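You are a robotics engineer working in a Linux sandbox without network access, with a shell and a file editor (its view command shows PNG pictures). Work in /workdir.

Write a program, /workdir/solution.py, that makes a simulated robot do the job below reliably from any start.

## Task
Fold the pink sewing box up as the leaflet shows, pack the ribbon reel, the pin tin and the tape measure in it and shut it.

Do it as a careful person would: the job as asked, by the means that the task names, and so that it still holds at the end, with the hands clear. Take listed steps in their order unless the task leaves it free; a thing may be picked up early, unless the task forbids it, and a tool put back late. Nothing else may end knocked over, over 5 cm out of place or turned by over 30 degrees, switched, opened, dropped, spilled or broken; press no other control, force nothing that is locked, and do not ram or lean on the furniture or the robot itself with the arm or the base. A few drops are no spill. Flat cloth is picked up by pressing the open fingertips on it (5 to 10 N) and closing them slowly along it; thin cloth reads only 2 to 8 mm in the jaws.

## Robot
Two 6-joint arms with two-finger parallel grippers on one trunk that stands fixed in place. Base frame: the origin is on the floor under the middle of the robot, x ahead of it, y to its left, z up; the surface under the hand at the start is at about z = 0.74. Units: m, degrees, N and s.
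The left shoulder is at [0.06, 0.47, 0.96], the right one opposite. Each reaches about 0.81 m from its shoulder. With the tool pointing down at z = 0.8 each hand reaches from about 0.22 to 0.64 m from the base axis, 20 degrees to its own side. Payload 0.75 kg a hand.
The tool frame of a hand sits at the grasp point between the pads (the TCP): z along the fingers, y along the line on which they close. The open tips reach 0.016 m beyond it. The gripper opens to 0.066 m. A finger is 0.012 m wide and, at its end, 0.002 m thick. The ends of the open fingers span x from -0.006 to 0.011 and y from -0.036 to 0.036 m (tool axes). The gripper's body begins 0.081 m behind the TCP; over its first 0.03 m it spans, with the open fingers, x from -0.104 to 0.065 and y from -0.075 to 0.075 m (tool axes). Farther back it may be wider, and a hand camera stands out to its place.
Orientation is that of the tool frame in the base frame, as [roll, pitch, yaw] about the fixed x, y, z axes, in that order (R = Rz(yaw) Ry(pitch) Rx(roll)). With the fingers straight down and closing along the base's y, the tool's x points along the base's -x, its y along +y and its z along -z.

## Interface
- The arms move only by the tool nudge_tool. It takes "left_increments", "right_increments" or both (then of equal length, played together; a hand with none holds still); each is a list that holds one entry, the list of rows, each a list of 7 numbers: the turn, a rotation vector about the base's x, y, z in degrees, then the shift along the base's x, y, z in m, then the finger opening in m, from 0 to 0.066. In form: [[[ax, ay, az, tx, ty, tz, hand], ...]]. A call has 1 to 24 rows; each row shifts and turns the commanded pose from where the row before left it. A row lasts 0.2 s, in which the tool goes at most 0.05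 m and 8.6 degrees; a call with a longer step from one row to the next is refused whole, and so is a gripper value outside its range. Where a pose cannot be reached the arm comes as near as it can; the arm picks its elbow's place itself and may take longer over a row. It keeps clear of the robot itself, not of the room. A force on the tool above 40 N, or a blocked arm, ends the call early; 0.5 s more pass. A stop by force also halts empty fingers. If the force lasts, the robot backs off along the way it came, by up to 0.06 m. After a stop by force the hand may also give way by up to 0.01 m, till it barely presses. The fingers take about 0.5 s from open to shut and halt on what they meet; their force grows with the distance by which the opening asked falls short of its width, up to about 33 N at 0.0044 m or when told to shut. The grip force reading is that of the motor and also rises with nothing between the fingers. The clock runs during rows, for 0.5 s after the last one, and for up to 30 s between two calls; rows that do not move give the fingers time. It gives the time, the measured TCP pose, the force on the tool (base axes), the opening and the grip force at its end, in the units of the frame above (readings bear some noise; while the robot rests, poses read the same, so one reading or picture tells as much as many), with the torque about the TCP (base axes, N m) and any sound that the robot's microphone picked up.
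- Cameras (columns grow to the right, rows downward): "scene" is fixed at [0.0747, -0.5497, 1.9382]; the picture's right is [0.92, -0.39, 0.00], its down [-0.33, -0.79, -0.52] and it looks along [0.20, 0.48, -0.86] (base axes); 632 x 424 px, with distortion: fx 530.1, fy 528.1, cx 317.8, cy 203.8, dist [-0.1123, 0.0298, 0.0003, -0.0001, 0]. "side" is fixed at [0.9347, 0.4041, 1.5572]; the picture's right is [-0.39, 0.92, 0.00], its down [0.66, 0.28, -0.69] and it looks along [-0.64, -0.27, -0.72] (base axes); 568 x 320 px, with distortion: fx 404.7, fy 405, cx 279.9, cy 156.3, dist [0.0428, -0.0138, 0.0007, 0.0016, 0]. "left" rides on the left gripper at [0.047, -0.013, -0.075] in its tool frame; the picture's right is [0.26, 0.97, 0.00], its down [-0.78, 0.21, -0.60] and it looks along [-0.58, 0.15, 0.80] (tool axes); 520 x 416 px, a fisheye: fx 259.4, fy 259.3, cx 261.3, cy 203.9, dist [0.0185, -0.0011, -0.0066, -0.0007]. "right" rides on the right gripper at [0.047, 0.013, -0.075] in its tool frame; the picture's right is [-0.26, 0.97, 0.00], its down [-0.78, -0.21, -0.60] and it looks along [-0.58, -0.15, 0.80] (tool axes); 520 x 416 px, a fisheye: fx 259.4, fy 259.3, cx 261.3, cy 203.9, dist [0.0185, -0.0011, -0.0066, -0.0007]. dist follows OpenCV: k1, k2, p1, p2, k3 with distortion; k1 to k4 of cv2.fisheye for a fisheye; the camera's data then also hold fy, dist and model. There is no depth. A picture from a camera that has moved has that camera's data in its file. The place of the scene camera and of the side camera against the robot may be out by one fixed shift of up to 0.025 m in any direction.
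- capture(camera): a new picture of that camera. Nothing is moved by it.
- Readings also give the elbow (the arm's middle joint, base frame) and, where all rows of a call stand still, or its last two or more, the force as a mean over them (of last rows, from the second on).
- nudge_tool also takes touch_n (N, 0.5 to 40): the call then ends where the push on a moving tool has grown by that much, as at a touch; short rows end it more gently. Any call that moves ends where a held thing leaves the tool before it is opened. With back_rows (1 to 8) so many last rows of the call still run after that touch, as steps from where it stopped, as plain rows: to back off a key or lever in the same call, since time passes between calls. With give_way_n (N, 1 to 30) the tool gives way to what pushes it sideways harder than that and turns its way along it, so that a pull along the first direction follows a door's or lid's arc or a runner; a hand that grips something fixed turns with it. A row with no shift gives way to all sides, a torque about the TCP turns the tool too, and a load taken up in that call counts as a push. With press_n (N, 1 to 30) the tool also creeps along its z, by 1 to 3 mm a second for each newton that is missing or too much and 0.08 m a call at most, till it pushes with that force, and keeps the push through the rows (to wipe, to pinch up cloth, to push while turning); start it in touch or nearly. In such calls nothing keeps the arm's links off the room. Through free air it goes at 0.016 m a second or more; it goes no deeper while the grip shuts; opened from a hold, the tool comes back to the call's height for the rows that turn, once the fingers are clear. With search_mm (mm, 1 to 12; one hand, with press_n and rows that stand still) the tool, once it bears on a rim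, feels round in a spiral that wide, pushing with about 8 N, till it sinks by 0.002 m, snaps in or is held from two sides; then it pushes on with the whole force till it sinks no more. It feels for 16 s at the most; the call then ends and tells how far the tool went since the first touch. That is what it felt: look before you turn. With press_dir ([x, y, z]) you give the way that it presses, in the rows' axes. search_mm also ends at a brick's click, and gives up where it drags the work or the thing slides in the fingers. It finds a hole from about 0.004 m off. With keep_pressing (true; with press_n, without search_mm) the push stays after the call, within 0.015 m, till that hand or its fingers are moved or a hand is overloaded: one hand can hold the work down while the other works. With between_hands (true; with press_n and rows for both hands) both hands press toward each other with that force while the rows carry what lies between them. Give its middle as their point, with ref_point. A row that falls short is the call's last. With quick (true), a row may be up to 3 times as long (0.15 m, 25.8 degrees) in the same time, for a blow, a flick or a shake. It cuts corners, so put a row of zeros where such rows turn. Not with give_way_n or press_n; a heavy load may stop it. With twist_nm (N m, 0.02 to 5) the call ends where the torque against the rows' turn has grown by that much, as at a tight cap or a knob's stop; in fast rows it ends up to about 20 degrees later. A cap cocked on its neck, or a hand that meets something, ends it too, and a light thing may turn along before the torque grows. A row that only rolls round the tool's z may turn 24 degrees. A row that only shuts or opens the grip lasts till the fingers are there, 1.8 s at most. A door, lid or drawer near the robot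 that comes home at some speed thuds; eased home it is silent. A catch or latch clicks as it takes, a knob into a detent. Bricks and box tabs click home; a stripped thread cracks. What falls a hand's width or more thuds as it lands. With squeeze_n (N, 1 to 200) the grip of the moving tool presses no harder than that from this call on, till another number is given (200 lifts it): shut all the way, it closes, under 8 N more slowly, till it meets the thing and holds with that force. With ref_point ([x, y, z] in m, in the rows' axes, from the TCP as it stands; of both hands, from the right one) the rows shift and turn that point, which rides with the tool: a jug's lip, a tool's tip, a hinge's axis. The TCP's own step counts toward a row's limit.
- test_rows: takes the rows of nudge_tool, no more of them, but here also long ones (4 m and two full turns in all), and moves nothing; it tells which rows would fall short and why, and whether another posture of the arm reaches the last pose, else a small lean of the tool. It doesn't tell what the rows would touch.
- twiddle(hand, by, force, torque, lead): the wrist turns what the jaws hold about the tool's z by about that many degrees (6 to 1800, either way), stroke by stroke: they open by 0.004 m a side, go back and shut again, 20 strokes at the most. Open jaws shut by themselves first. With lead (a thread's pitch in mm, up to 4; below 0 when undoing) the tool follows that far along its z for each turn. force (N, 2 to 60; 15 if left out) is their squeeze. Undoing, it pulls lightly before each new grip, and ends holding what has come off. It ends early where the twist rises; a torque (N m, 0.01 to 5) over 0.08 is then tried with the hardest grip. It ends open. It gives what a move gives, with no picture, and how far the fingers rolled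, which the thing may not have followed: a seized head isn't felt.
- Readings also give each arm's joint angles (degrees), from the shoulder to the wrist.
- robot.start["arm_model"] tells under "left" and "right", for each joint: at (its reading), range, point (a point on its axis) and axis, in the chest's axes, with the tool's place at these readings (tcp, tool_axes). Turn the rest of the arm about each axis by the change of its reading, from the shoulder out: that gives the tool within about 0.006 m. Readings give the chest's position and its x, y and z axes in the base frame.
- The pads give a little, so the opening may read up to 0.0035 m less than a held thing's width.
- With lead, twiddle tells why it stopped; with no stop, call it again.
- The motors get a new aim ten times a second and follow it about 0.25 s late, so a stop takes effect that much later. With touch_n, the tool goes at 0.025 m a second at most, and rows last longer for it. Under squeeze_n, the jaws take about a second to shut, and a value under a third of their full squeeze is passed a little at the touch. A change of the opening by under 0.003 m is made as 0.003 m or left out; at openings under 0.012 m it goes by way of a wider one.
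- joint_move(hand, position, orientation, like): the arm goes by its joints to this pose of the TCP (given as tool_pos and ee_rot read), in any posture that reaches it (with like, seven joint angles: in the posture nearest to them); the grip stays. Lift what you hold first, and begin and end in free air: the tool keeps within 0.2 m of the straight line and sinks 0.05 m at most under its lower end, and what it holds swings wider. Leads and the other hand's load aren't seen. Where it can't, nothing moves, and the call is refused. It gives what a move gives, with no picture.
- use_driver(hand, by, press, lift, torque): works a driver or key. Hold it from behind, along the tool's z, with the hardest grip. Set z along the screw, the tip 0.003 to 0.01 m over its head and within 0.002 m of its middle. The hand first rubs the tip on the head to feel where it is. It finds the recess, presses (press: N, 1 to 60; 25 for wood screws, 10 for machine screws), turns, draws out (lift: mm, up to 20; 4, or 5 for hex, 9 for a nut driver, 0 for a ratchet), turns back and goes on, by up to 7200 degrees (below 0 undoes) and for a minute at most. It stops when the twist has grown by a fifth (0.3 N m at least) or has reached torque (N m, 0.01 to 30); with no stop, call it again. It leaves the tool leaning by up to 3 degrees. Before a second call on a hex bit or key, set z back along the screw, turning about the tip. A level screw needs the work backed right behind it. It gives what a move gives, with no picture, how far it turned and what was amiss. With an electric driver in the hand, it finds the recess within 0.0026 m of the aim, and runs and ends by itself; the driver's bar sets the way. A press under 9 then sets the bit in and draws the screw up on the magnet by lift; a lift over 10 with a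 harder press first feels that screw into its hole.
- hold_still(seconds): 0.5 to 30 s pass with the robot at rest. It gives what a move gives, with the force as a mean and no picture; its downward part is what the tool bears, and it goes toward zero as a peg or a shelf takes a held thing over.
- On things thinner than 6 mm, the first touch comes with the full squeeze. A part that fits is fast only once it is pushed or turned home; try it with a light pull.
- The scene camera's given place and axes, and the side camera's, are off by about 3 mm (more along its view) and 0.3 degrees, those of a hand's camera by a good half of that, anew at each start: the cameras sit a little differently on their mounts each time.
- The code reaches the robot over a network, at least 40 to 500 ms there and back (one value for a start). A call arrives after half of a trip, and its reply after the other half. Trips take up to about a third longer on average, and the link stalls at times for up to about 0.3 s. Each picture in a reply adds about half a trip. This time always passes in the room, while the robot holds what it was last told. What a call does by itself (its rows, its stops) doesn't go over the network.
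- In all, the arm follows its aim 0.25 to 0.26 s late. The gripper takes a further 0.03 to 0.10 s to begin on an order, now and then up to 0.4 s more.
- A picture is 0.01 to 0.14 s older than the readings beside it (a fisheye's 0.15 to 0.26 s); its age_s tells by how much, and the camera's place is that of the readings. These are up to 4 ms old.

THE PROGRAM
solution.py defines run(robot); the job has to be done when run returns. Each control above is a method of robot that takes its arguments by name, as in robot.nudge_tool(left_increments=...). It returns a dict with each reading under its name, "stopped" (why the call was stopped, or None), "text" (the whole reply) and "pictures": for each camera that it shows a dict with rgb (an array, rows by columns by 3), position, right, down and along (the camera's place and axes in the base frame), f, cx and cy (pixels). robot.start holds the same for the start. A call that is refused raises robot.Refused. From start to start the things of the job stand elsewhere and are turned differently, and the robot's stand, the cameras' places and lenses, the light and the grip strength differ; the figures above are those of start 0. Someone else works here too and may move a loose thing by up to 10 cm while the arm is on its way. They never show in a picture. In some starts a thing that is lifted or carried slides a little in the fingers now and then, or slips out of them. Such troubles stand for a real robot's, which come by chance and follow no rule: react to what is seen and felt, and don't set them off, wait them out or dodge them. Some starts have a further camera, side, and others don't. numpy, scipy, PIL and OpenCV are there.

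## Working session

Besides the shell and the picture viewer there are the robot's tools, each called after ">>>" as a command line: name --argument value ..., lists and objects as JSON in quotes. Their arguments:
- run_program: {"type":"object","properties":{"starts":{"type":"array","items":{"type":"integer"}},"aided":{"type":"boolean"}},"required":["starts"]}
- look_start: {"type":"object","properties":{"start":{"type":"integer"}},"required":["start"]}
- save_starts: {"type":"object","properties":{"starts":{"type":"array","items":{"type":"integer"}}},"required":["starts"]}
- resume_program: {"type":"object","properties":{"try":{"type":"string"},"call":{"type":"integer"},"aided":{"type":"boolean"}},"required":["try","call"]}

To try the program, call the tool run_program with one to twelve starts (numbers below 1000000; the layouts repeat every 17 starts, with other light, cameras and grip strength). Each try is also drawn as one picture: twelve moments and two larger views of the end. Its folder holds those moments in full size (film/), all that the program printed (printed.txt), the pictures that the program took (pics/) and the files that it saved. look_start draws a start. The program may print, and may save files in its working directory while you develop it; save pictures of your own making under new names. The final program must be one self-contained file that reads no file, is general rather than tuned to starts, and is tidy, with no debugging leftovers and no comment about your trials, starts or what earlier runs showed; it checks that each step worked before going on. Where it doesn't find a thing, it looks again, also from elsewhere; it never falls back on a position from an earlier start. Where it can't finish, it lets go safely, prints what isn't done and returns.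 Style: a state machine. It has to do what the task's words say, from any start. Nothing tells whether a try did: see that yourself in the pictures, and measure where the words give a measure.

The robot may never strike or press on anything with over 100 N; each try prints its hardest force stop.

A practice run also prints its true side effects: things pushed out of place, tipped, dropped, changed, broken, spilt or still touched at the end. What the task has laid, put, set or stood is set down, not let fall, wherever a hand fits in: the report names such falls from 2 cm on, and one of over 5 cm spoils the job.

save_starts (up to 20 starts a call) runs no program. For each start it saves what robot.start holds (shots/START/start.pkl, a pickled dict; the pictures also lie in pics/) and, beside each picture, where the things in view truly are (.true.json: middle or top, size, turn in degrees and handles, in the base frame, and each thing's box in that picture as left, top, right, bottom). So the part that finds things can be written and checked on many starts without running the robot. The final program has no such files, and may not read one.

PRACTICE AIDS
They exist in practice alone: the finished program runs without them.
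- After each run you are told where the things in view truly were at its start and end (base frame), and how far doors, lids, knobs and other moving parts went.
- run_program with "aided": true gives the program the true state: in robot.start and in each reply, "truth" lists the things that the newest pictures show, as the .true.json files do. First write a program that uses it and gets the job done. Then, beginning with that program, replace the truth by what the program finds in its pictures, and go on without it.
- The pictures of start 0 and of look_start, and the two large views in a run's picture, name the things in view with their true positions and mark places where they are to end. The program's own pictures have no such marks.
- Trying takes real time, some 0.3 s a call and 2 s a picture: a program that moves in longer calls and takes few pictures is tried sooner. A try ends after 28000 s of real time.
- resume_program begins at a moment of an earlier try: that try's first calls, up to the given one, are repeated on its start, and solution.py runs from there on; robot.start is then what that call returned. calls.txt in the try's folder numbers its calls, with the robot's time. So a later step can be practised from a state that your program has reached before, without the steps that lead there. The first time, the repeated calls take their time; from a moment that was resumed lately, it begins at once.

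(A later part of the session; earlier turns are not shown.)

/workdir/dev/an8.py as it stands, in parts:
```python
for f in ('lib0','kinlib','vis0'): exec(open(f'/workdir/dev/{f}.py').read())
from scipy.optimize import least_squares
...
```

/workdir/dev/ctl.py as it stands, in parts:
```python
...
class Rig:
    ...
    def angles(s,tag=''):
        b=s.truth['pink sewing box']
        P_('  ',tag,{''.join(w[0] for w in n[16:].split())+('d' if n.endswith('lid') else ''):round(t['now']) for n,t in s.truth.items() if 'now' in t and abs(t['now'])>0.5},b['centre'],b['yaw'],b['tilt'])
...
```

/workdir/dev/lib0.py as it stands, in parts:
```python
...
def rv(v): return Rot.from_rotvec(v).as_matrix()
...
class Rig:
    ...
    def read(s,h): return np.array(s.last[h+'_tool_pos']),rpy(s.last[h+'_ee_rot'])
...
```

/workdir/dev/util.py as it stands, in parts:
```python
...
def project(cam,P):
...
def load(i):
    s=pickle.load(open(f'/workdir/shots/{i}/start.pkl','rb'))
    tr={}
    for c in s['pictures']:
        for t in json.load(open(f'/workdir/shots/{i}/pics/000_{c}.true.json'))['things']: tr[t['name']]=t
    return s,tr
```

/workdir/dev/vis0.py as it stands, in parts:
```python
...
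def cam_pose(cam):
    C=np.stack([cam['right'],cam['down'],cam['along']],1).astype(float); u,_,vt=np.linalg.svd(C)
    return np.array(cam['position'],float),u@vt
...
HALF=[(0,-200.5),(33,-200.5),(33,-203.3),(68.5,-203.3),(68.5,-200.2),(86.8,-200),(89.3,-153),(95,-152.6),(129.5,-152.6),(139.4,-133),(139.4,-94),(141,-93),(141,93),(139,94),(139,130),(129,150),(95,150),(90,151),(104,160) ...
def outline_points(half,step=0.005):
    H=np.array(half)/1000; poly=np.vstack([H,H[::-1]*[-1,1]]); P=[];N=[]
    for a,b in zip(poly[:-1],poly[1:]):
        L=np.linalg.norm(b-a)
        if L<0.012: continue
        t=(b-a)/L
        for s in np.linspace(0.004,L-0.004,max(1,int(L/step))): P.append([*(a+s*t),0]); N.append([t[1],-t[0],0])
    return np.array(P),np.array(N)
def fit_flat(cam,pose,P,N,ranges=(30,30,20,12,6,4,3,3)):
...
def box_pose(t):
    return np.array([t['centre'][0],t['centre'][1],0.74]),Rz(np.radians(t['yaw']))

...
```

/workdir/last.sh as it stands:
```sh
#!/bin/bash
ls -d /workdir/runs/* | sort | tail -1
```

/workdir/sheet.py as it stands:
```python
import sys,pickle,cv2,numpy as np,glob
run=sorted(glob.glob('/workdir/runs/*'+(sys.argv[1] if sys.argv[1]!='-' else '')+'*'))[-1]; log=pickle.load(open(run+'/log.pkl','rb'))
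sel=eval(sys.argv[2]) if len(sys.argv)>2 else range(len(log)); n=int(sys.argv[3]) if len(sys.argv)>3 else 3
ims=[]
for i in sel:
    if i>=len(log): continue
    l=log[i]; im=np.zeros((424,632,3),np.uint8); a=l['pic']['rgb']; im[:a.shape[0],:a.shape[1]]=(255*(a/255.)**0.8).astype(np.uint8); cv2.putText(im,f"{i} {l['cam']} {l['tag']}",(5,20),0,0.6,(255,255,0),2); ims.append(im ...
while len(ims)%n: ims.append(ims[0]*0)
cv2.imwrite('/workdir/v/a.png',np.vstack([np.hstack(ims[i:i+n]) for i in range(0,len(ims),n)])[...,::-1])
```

```bash
cd /workdir; cat $(./last.sh)/out.txt; python3 sheet.py - "[0,1,2,3,6,8,9,11,12]"
```

```text
hold t=7.5 l p [ 1.8 68.9  4.1] err [ 1.8 -1.1  1.1] [-0.2 -0.3  0. ] F [-8.4  5.8 19.1] q [ 37  35 112  69  31 -30] o 0.0
pre t=14.0 r p [120.4 -35.1  20.2] err [-0.5 -0.3 -3.2] [-0.5  0.2  0.2] F [-18.5 -16.4   4.5] q [ 39  67  38  36  68 -58] o 0.066
down t=15.8 r p [122.7 -33.5  16.5] err [1.8 1.3 6.1] [ 0.5 -0.2  0.1] F [-9.2 -9.8  8.3] q [ 38  68  38  37  67 -59] o 0.0654
in t=17.6 r p [115.2 -35.4  16.4] err [ 8.3 -0.6  5.9] [ 0.8 -0.9 -0.2] F [20.2 13.8 -2.4] q [ 39  64  45  38  63 -61] o 0.066
    {} [0.355, 0.048, 0.741] -3.0 0
th10 t=19.0 r p [111.4 -36.3  16.7] err [ 4.9 -1.5 -2.8] [-0.1 -0.6 -0.1] F [19.8 16.8 -6.4] q [ 39  64  46  37  64 -60] o 0.066
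    {} [0.355, 0.048, 0.741] -3.0 0
th20 t=20.4 r p [109.6 -38.5  19.2] err [ 5.5 -3.7 -8. ] [-0.6  0.3 -0.2] F [18.2 13.4 -8.2] q [ 39  64  46  37  65 -60] o 0.066
    {'rs': 3} [0.354, 0.047, 0.741] -4.0 0
th35 t=21.9 r p [ 97.8 -34.   31.5] err [-0.3  0.8 -5.7] [-0.1  0.7  0.2] F [17.2 15.6 -6.4] q [ 40  61  49  37  64 -60] o 0.066
    {} [0.353, 0.047, 0.741] -4.0 0
th50 t=23.3 r p [ 86.5 -33.8  36.2] err [-0.8  1.  -5.9] [-0.   0.2  0.3] F [15.6 15.  -5.8] q [ 41  58  54  38  62 -61] o 0.066
    {} [0.353, 0.047, 0.741] -4.0 0
th70 t=24.8 r p [ 74.3 -33.8  39.4] err [ 0.5  1.  -4.9] [-0.   0.2  0.2] F [15.5 14.6 -4.8] q [ 42  56  58  38  60 -61] o 0.066
    {} [0.353, 0.047, 0.741] -4.0 0
th90 t=26.5 r p [ 61.9 -33.9  43.5] err [-0.   0.9 -2.9] [0.  0.1 0.3] F [14.5 13.9 -5.2] q [ 43  53  62  39  58 -61] o 0.066
    {} [0.353, 0.047, 0.741] -4.0 0
   released {} [0.353, 0.047, 0.741] -4.0 0
th110 t=32.4 r p [ 51.3 -33.1  41.2] err [ 1.4  1.7 -3.1] [-0.2  0.   0.2] F [12.3 13.5 -5.9] q [ 44  52  65  39  56 -62] o 0.066
    {} [0.353, 0.047, 0.741] -4.0 0
   released {} [0.353, 0.047, 0.741] -4.0 0
th130 t=39.0 r p [ 38.3 -33.5  34.8] err [-0.7  1.4 -3.5] [-0.   0.2  0.5] F [12.6 13.3 -5.7] q [ 45  51  68  41  54 -63] o 0.066
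    {} [0.353, 0.047, 0.741] -4.0 0
   released {} [0.353, 0.047, 0.741] -4.0 0
th150 t=46.4 r p [ 30.8 -33.2  25.9] err [-0.1  1.6 -3. ] [-0.1 -0.1  0.5] F [11.7 12.7 -5.5] q [ 45  51  70  42  52 -64] o 0.066
    {} [0.353, 0.047, 0.741] -4.0 0
   released {} [0.353, 0.047, 0.741] -4.0 0
pre t=54.9 r p [-117.6  -28.3   83.2] err [ 3.3  6.5 59.7] [ 1.9 -0.3  0.2] F [4.4 7.6 3.9] q [ 72  26 106 -20  14  -1] o 0.0654
down t=55.7 r p [-117.6  -28.2   83.2] err [ 3.3  6.6 72.7] [ 1.9 -0.3  0.2] F [4.7 7.4 3.7] q [ 72  26 106 -20  14  -1] o 0.0654
in t=57.5 r p [-109.4  -31.    83. ] err [-2.5  3.8 72.5] [ 1.8 -0.6  0.6] F [-3.9 -9.6  2.2] q [ 71  26 106 -18  14  -5] o 0.066
    {} [0.353, 0.047, 0.741] -4.0 0
th10 t=59.0 r p [-100.5  -19.8   96.1] err [ 5.9 15.  76.5] [ 3.4 -2.   0.1] F [ 1.   1.  -4.5] q [ 71  26 104 -21  14  -2] o 0.066
    {} [0.353, 0.047, 0.741] -4.0 0
th20 t=60.4 r p [-92.2 -12.6 105.3] err [11.9 22.2 78.2] [ 4.3 -3.7 -0.2] F [-0.2 -2.9 -2.5] q [ 71  26 103 -25  15   1] o 0.066
    {} [0.353, 0.047, 0.741] -4.0 0
th35 t=61.8 r p [-80.7  -4.8 118.1] err [17.4 30.  80.8] [ 5.2 -5.3 -1. ] F [-1.1 -2.8 -4.7] q [ 70  26 101 -28  16   4] o 0.066
    {} [0.353, 0.047, 0.741] -4.0 0
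th50 t=63.2 r p [-64.7  -3.8 125.2] err [22.6 31.  83.1] [ 5.7 -6.3 -1.3] F [-1.  -5.5 -5.1] q [ 68  26  99 -27  16   1] o 0.066
    {} [0.353, 0.047, 0.741] -4.0 0
th70 t=64.8 r p [-49.1 -11.6 122.6] err [24.7 23.2 78.3] [ 5.  -7.1 -2.2] F [ -3.3 -11.2   1.7] q [ 67  27 100 -29  16   1] o 0.066
    {} [0.353, 0.047, 0.741] -4.0 0
th90 t=66.4 r p [-33.4 -11.3 122.9] err [28.5 23.5 76.5] [ 5.  -8.4 -2.6] F [ -3.6 -10.6   2.4] q [ 65  27  99 -30  15   2] o 0.066
    {} [0.353, 0.047, 0.741] -4.0 0
   released {} [0.353, 0.047, 0.741] -4.0 0
th135 t=72.9 r p [ -6.6 -15.5 109.8] err [30.1 19.4 73.6] [ 4.1 -9.2 -3. ] F [ -4.7 -11.    3. ] q [ 63  30  97 -29  15  -2] o 0.066
    {} [0.353, 0.047, 0.741] -4.0 0
   released {} [0.353, 0.047, 0.741] -4.0 0
   later {} [0.353, 0.047, 0.741] -4.0 0
```

View /workdir/v/a.png

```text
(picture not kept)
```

```bash
cd /workdir; cat > dev/an9.py <<'E'
for f in ('lib0','kinlib','vis0'): exec(open(f'/workdir/dev/{f}.py').read())
import util,json
P,N=outline_points(HALF)
def top(cam,pose,z):
    x=np.arange(0.9,0.0,-0.002); y=np.arange(0.75,-0.6,-0.002); Y,X=np.meshgrid(y,x); uv=project(cam,np.stack([X,Y,np.full_like(X,z)],-1),pose).astype(np.float32)
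    im=cv2.remap(cam['rgb'],uv[...,0],uv[...,1],cv2.INTER_LINEAR)
    for a in np.arange(0,0.9,0.1): cv2.line(im,(0,int((0.9-a)/0.002)),(675,int((0.9-a)/0.002)),(0,255,255),1); cv2.putText(im,f'{a:.1f}',(0,int((0.9-a)/0.002)-2),0,0.4,(255,255,0))
    for a in np.arange(-0.4,0.8,0.2): cv2.line(im,(int((0.75-a)/0.002),0),(int((0.75-a)/0.002),450),(0,255,255),1); cv2.putText(im,f'{a:.1f}',(int((0.75-a)/0.002),10),0,0.4,(255,255,0))
    return im
ims=[]
for i,c,z in ((4,'scene',0.833),(14,'scene',0.833),(4,'scene',0.74),(13,'scene',0.74),(16,'scene',0.74),(2,'scene',0.74),(0,'scene',0.74),(14,'scene',0.74),(12,'scene',0.74)):
    s,tr=util.load(i); cam=s['pictures'][c]; cc,B=box_pose(tr['pink sewing box']); o,C=cam_pose(cam)
    from scipy.optimize import least_squares
    fit_flat(cam,(B.T@(o-cc),B.T@C),P,N); Q,n,t=cam['obs']
    r=least_squares(lambda x:np.r_[((project(cam,cc+Q@B.T,(o+x[:3],rv(x[3:])@C))-t)*n).sum(1),x[3:]/0.005,x[:3]/0.02],np.zeros(6),loss='soft_l1'); print(i,r.x)
    im=top(cam,(o+r.x[:3],rv(r.x[3:])@C),z); cv2.putText(im,f'{i} z={z}',(30,40),0,0.8,(255,255,0),2); ims.append(im)
cv2.imwrite('/workdir/v/a.png',np.vstack([np.hstack(ims[i:i+3]) for i in (0,3,6)])[...,::-1])
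E
cd dev; python3 an9.py
```

```text
4 [-0.0102  0.0037  0.0068 -0.0007  0.0025 -0.0003]
14 [ 0.0095 -0.0101  0.0026 -0.0022 -0.004   0.001 ]
4 [-0.0102  0.0037  0.0068 -0.0007  0.0025 -0.0003]
13 [ 0.0002 -0.0108  0.0054  0.0031  0.0031  0.0022]
16 [ 0.0017  0.0084  0.0081 -0.0015  0.0025 -0.0087]
2 [ 0.0174 -0.0027  0.0116 -0.0053  0.0065  0.0042]
0 [ 0.0108  0.0066  0.0074 -0.0032 -0.0009 -0.0057]
14 [ 0.0095 -0.0101  0.0026 -0.0022 -0.004   0.001 ]
12 [ 0.0066  0.0075  0.0084 -0.0023  0.0032 -0.0017]
```

View /workdir/v/a.png

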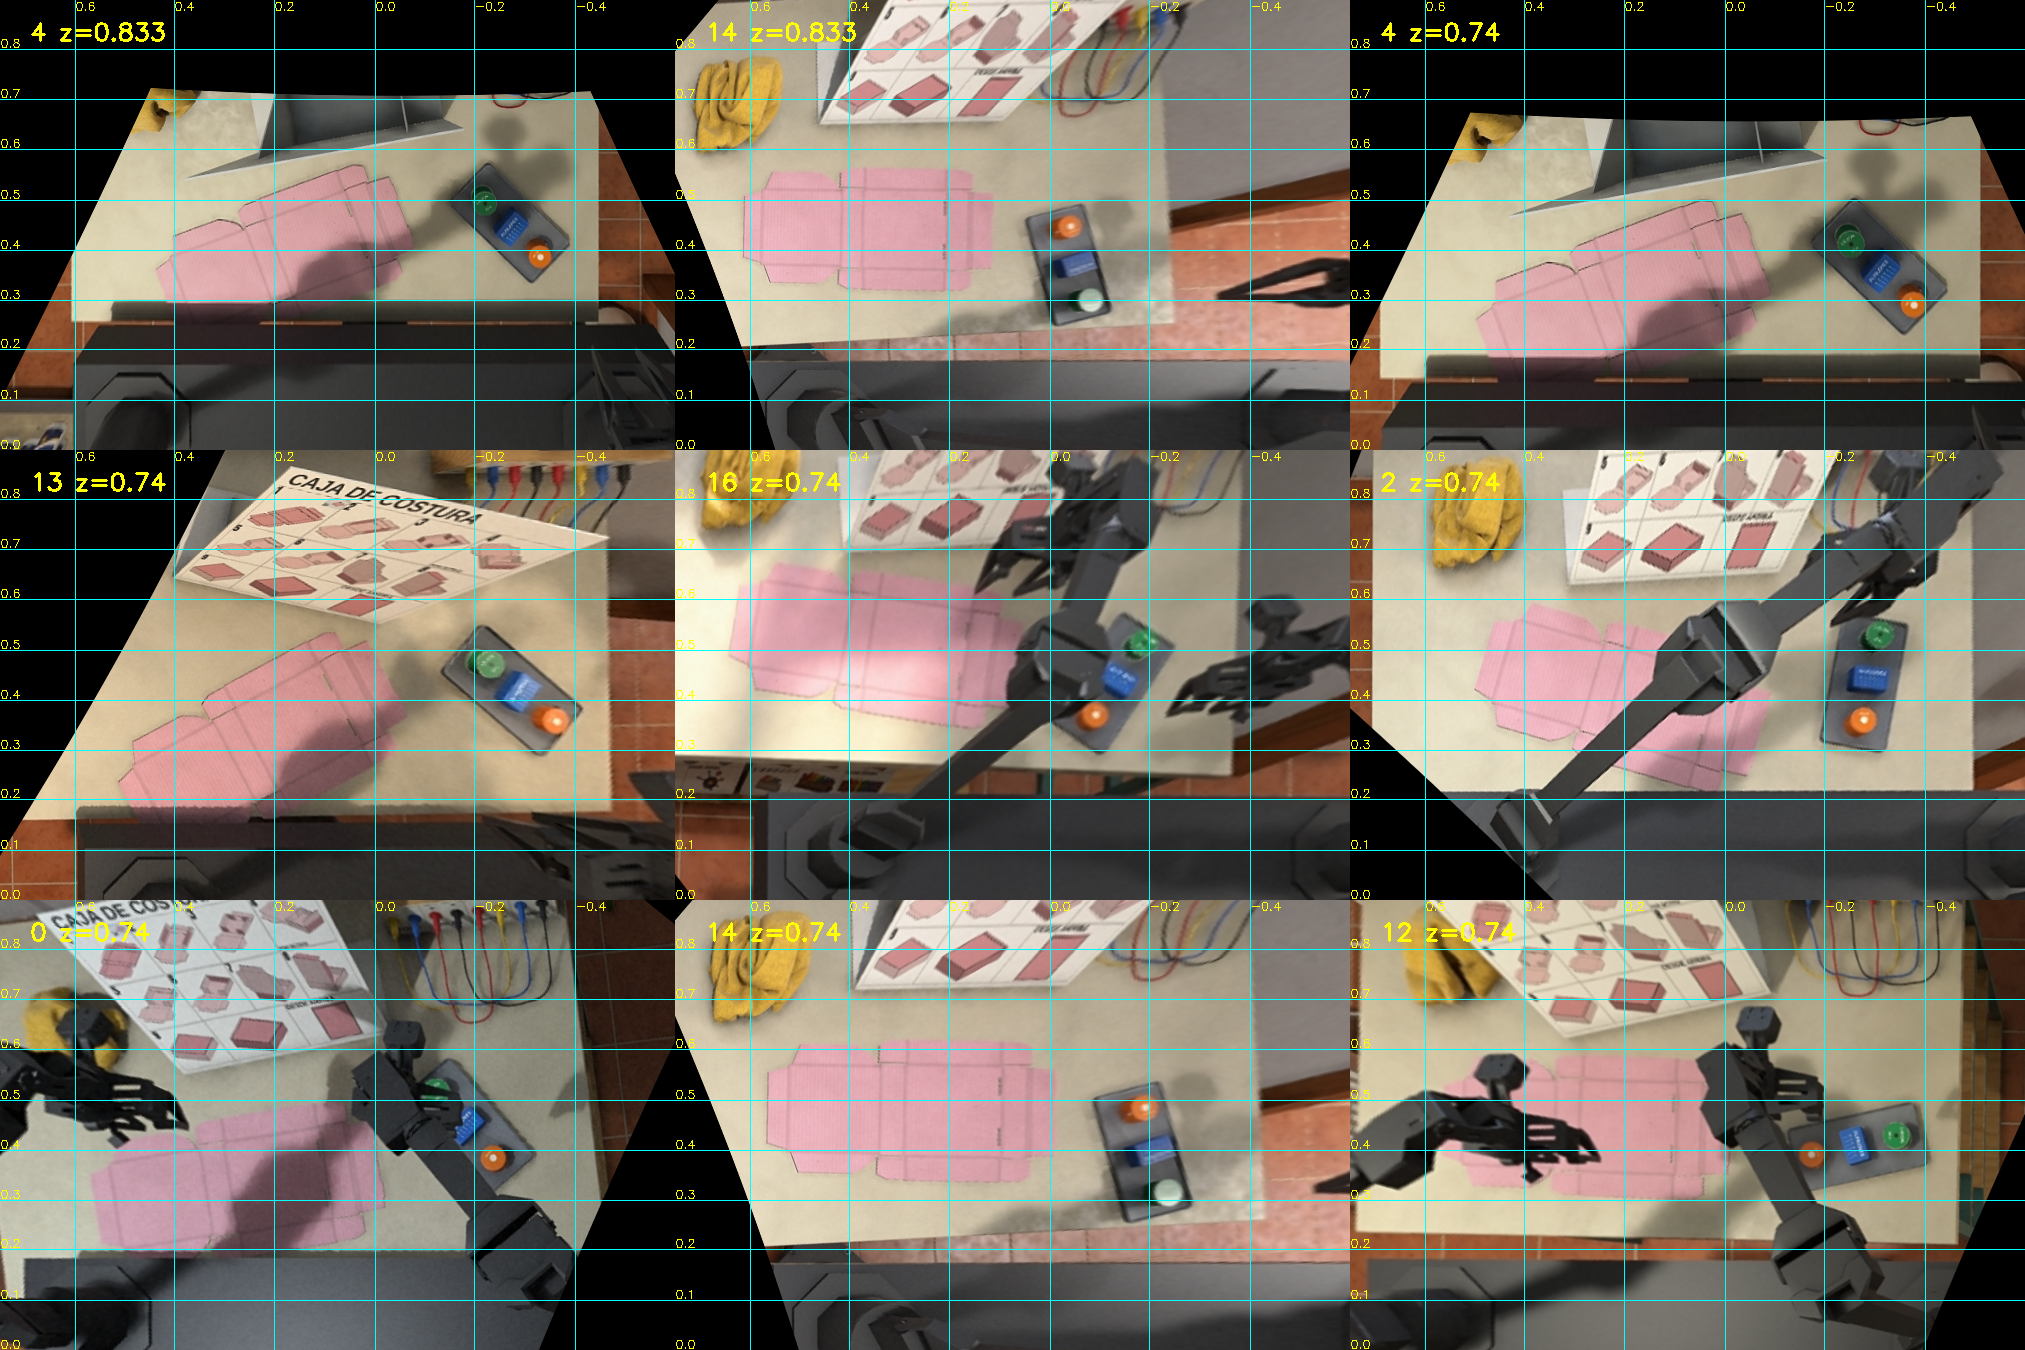

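```bash
cd /workdir && ls && ls dev && cat mk.sh && cat dev/lib0.py dev/kinlib.py
```

```text
dev
last.sh
mk.sh
pics
runs
sheet.py
shots
solution.py
start0
v
an2.py
an3.py
an4.py
an5.py
an6.py
an7.py
an8.py
an9.py
avg.npz
ctl.py
e1.py
e2.py
e3.py
e4.py
kin.py
kinlib.py
lib0.py
poses.pkl
util.py
vis0.py
#!/bin/bash
cd /workdir/dev; cat lib0.py kinlib.py vis0.py ctl.py $@ > ../solution.py
import numpy as np, cv2, pickle, time
from scipy.spatial.transform import Rotation as Rot
np.set_printoptions(precision=4, suppress=True, linewidth=200)
def unit(v):
    v=np.asarray(v,float); return v/np.linalg.norm(v)
def rv(v): return Rot.from_rotvec(v).as_matrix()
def logm(R): return Rot.from_matrix(R).as_rotvec()
def rpy(a): return Rot.from_euler('xyz',a,degrees=True).as_matrix()
def frame(z,y):
    z=unit(z); y=unit(np.asarray(y,float)-z*np.dot(y,z)); return np.stack([np.cross(y,z),y,z],1)
class Rig:
    def __init__(s,robot):
        s.r=robot; s.last=robot.start; s.log=[]
        s.cmd={h:s.read(h) for h in ('left','right')}
        s.grip={h:min(0.066,max(0,s.last[h+'_opening'])) for h in ('left','right')}
        s.truth={}
        s.note(robot.start)
    def note(s,rep):
        for t in rep.get('truth',[]) or []:
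            if isinstance(t,dict): s.truth[t['name']]=t
    def read(s,h): return np.array(s.last[h+'_tool_pos']),rpy(s.last[h+'_ee_rot'])
    def rows(s,h,poses,step,turn):
        p,R=s.cmd[h]; out=[]; g=s.grip[h]
        for w in poses:
            p2=p if w[0] is None else np.asarray(w[0],float); R2=R if w[1] is None else w[1]
            if len(w)>2: g=w[2]
            d=p2-p; a=np.degrees(logm(R2@R.T))
            n=max(1,int(np.ceil(max(np.linalg.norm(d)/step,np.linalg.norm(a)/turn)-1e-6)))
            out+=[[*(a/n),*(d/n),g]]*n; p,R=p2,R2
        return [[float(x) for x in r] for r in out]
    def move(s,left=None,right=None,step=0.03,turn=7,still=0,**kw):
        rows={h:s.rows(h,w,step,turn) for h,w in (('left',left),('right',right)) if w}
        n=max(len(r) for r in rows.values())+still
        for h,r in rows.items(): r+=[[0]*6+[r[-1][6]]]*(n-len(r))
        for i in range(0,n,24):
            rep=s.r.nudge_tool(**{h+'_increments':[r[i:i+24]] for h,r in rows.items()},**kw)
            s.last=rep; s.note(rep)
            for h,r in rows.items():
                p,R=s.cmd[h]
                for q in r[i:i+24]: p=p+q[3:6]; R=rv(np.radians(q[:3]))@R
                s.cmd[h]=(p,R); s.grip[h]=q[6]
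            if rep['stopped']:
                print('  STOPPED',rep['stopped']); break
        return rep
    def show(s,tag,hands=('left','right')):
        for h in hands:
            p,R=s.read(h); c,C=s.cmd[h]
            print(f"{tag} t={s.last['time_s']} {h[0]} p",p,'err',np.round((p-c)*1000,1),np.round(np.degrees(logm(R@C.T)),1),'F',s.last[h+'_wrist_force'],'q',s.last[h+'_joint angles'],'o',s.last[h+'_opening'])
    def snap(s,cam,tag=''):
        rep=s.r.capture(camera=cam); s.note(rep)
        s.log.append(dict(tag=tag,cam=cam,pic=rep['pictures'][cam],last={k:v for k,v in s.last.items() if k not in('pictures','arm_model')},truth=rep.get('truth'),cmd=dict(s.cmd)))
        return rep
    def save(s): pickle.dump(s.log,open('log.pkl','wb'))
    def angles(s,tag=''):
        print(tag,{n[16:]:t['now'] for n,t in s.truth.items() if 'now' in t}, s.truth['pink sewing box']['centre'], s.truth['pink sewing box']['yaw'],s.truth['pink sewing box']['tilt'])
SIDE={'left':-1.0,'right':1.0}
def Rz(a): c,s=np.cos(a),np.sin(a); return np.array([[c,-s,0],[s,c,0],[0,0,1.]])
def Ry(a): c,s=np.cos(a),np.sin(a); return np.array([[c,0,s],[0,1.,0],[-s,0,c]])
def Rx(a): c,s=np.cos(a),np.sin(a); return np.array([[1.,0,0],[0,c,-s],[0,s,c]])
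def shoulder(h): return np.array([0.06,-0.47*SIDE[h],0.96])
def chain(h,q):
    s=SIDE[h]; S=shoulder(h)
    R1=Rz(s*q[0]); R2=R1@Ry(q[1]); E=S+R2@[0.0596,0,0.3]; R3=R2@Ry(q[2]); W=E+R3@[0,0,0.3]
    R4=R3@Rz(s*q[3]); R5=R4@Ry(q[4]); R=R5@Rz(s*q[5]); P=W+R[:,2]*0.1998
    A=np.array([[0,0,s],R1[:,1],R1[:,1],s*R3[:,2],R4[:,1],s*R[:,2]]); O=np.array([S,S,E,W,W,W])
    return P,R,A,O
def fk(h,q): return chain(h,q)[:2]
def jac(h,q):
    P,R,A,O=chain(h,q); return np.vstack([np.cross(A,P-O).T,A.T])
def ik(h,P,R,near=None):
    s=SIDE[h]; W=P-R[:,2]*0.1998-shoulder(h); q0=np.arctan2(W[1],W[0]); r=np.hypot(W[0],W[1]); d=np.linalg.norm(W)
    a=np.hypot(0.0596,0.3); b=0.3; off=np.arctan2(0.0596,0.3)
    c=(d*d-a*a-b*b)/(2*a*b)
    if c>1: return None
    e=np.arccos(max(c,-1)); q1=np.arctan2(r,W[2])-np.arctan2(b*np.sin(e),a+b*np.cos(e))-off; q2=e+off
    M=(Rz(q0)@Ry(q1+q2)).T@R
    out=[]
    for f in (1,-1):
        q4=f*np.arccos(np.clip(M[2,2],-1,1)); q3=np.arctan2(f*M[1,2],f*M[0,2]); q5=np.arctan2(f*M[2,1],-f*M[2,0])
        out.append(np.array([s*q0,q1,q2,s*q3,q4,s*q5]))
    if near is None: return out[0]
    return min(out,key=lambda q:np.abs(q-near).sum())
def qread(rep,h):
    q=np.radians(np.delete(rep[h+'_joint angles'],2)); r=ik(h,np.array(rep[h+'_tool_pos']),rpy(rep[h+'_ee_rot']),q)
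    return q if r is None or np.abs(r-q).max()>0.01 else r
```

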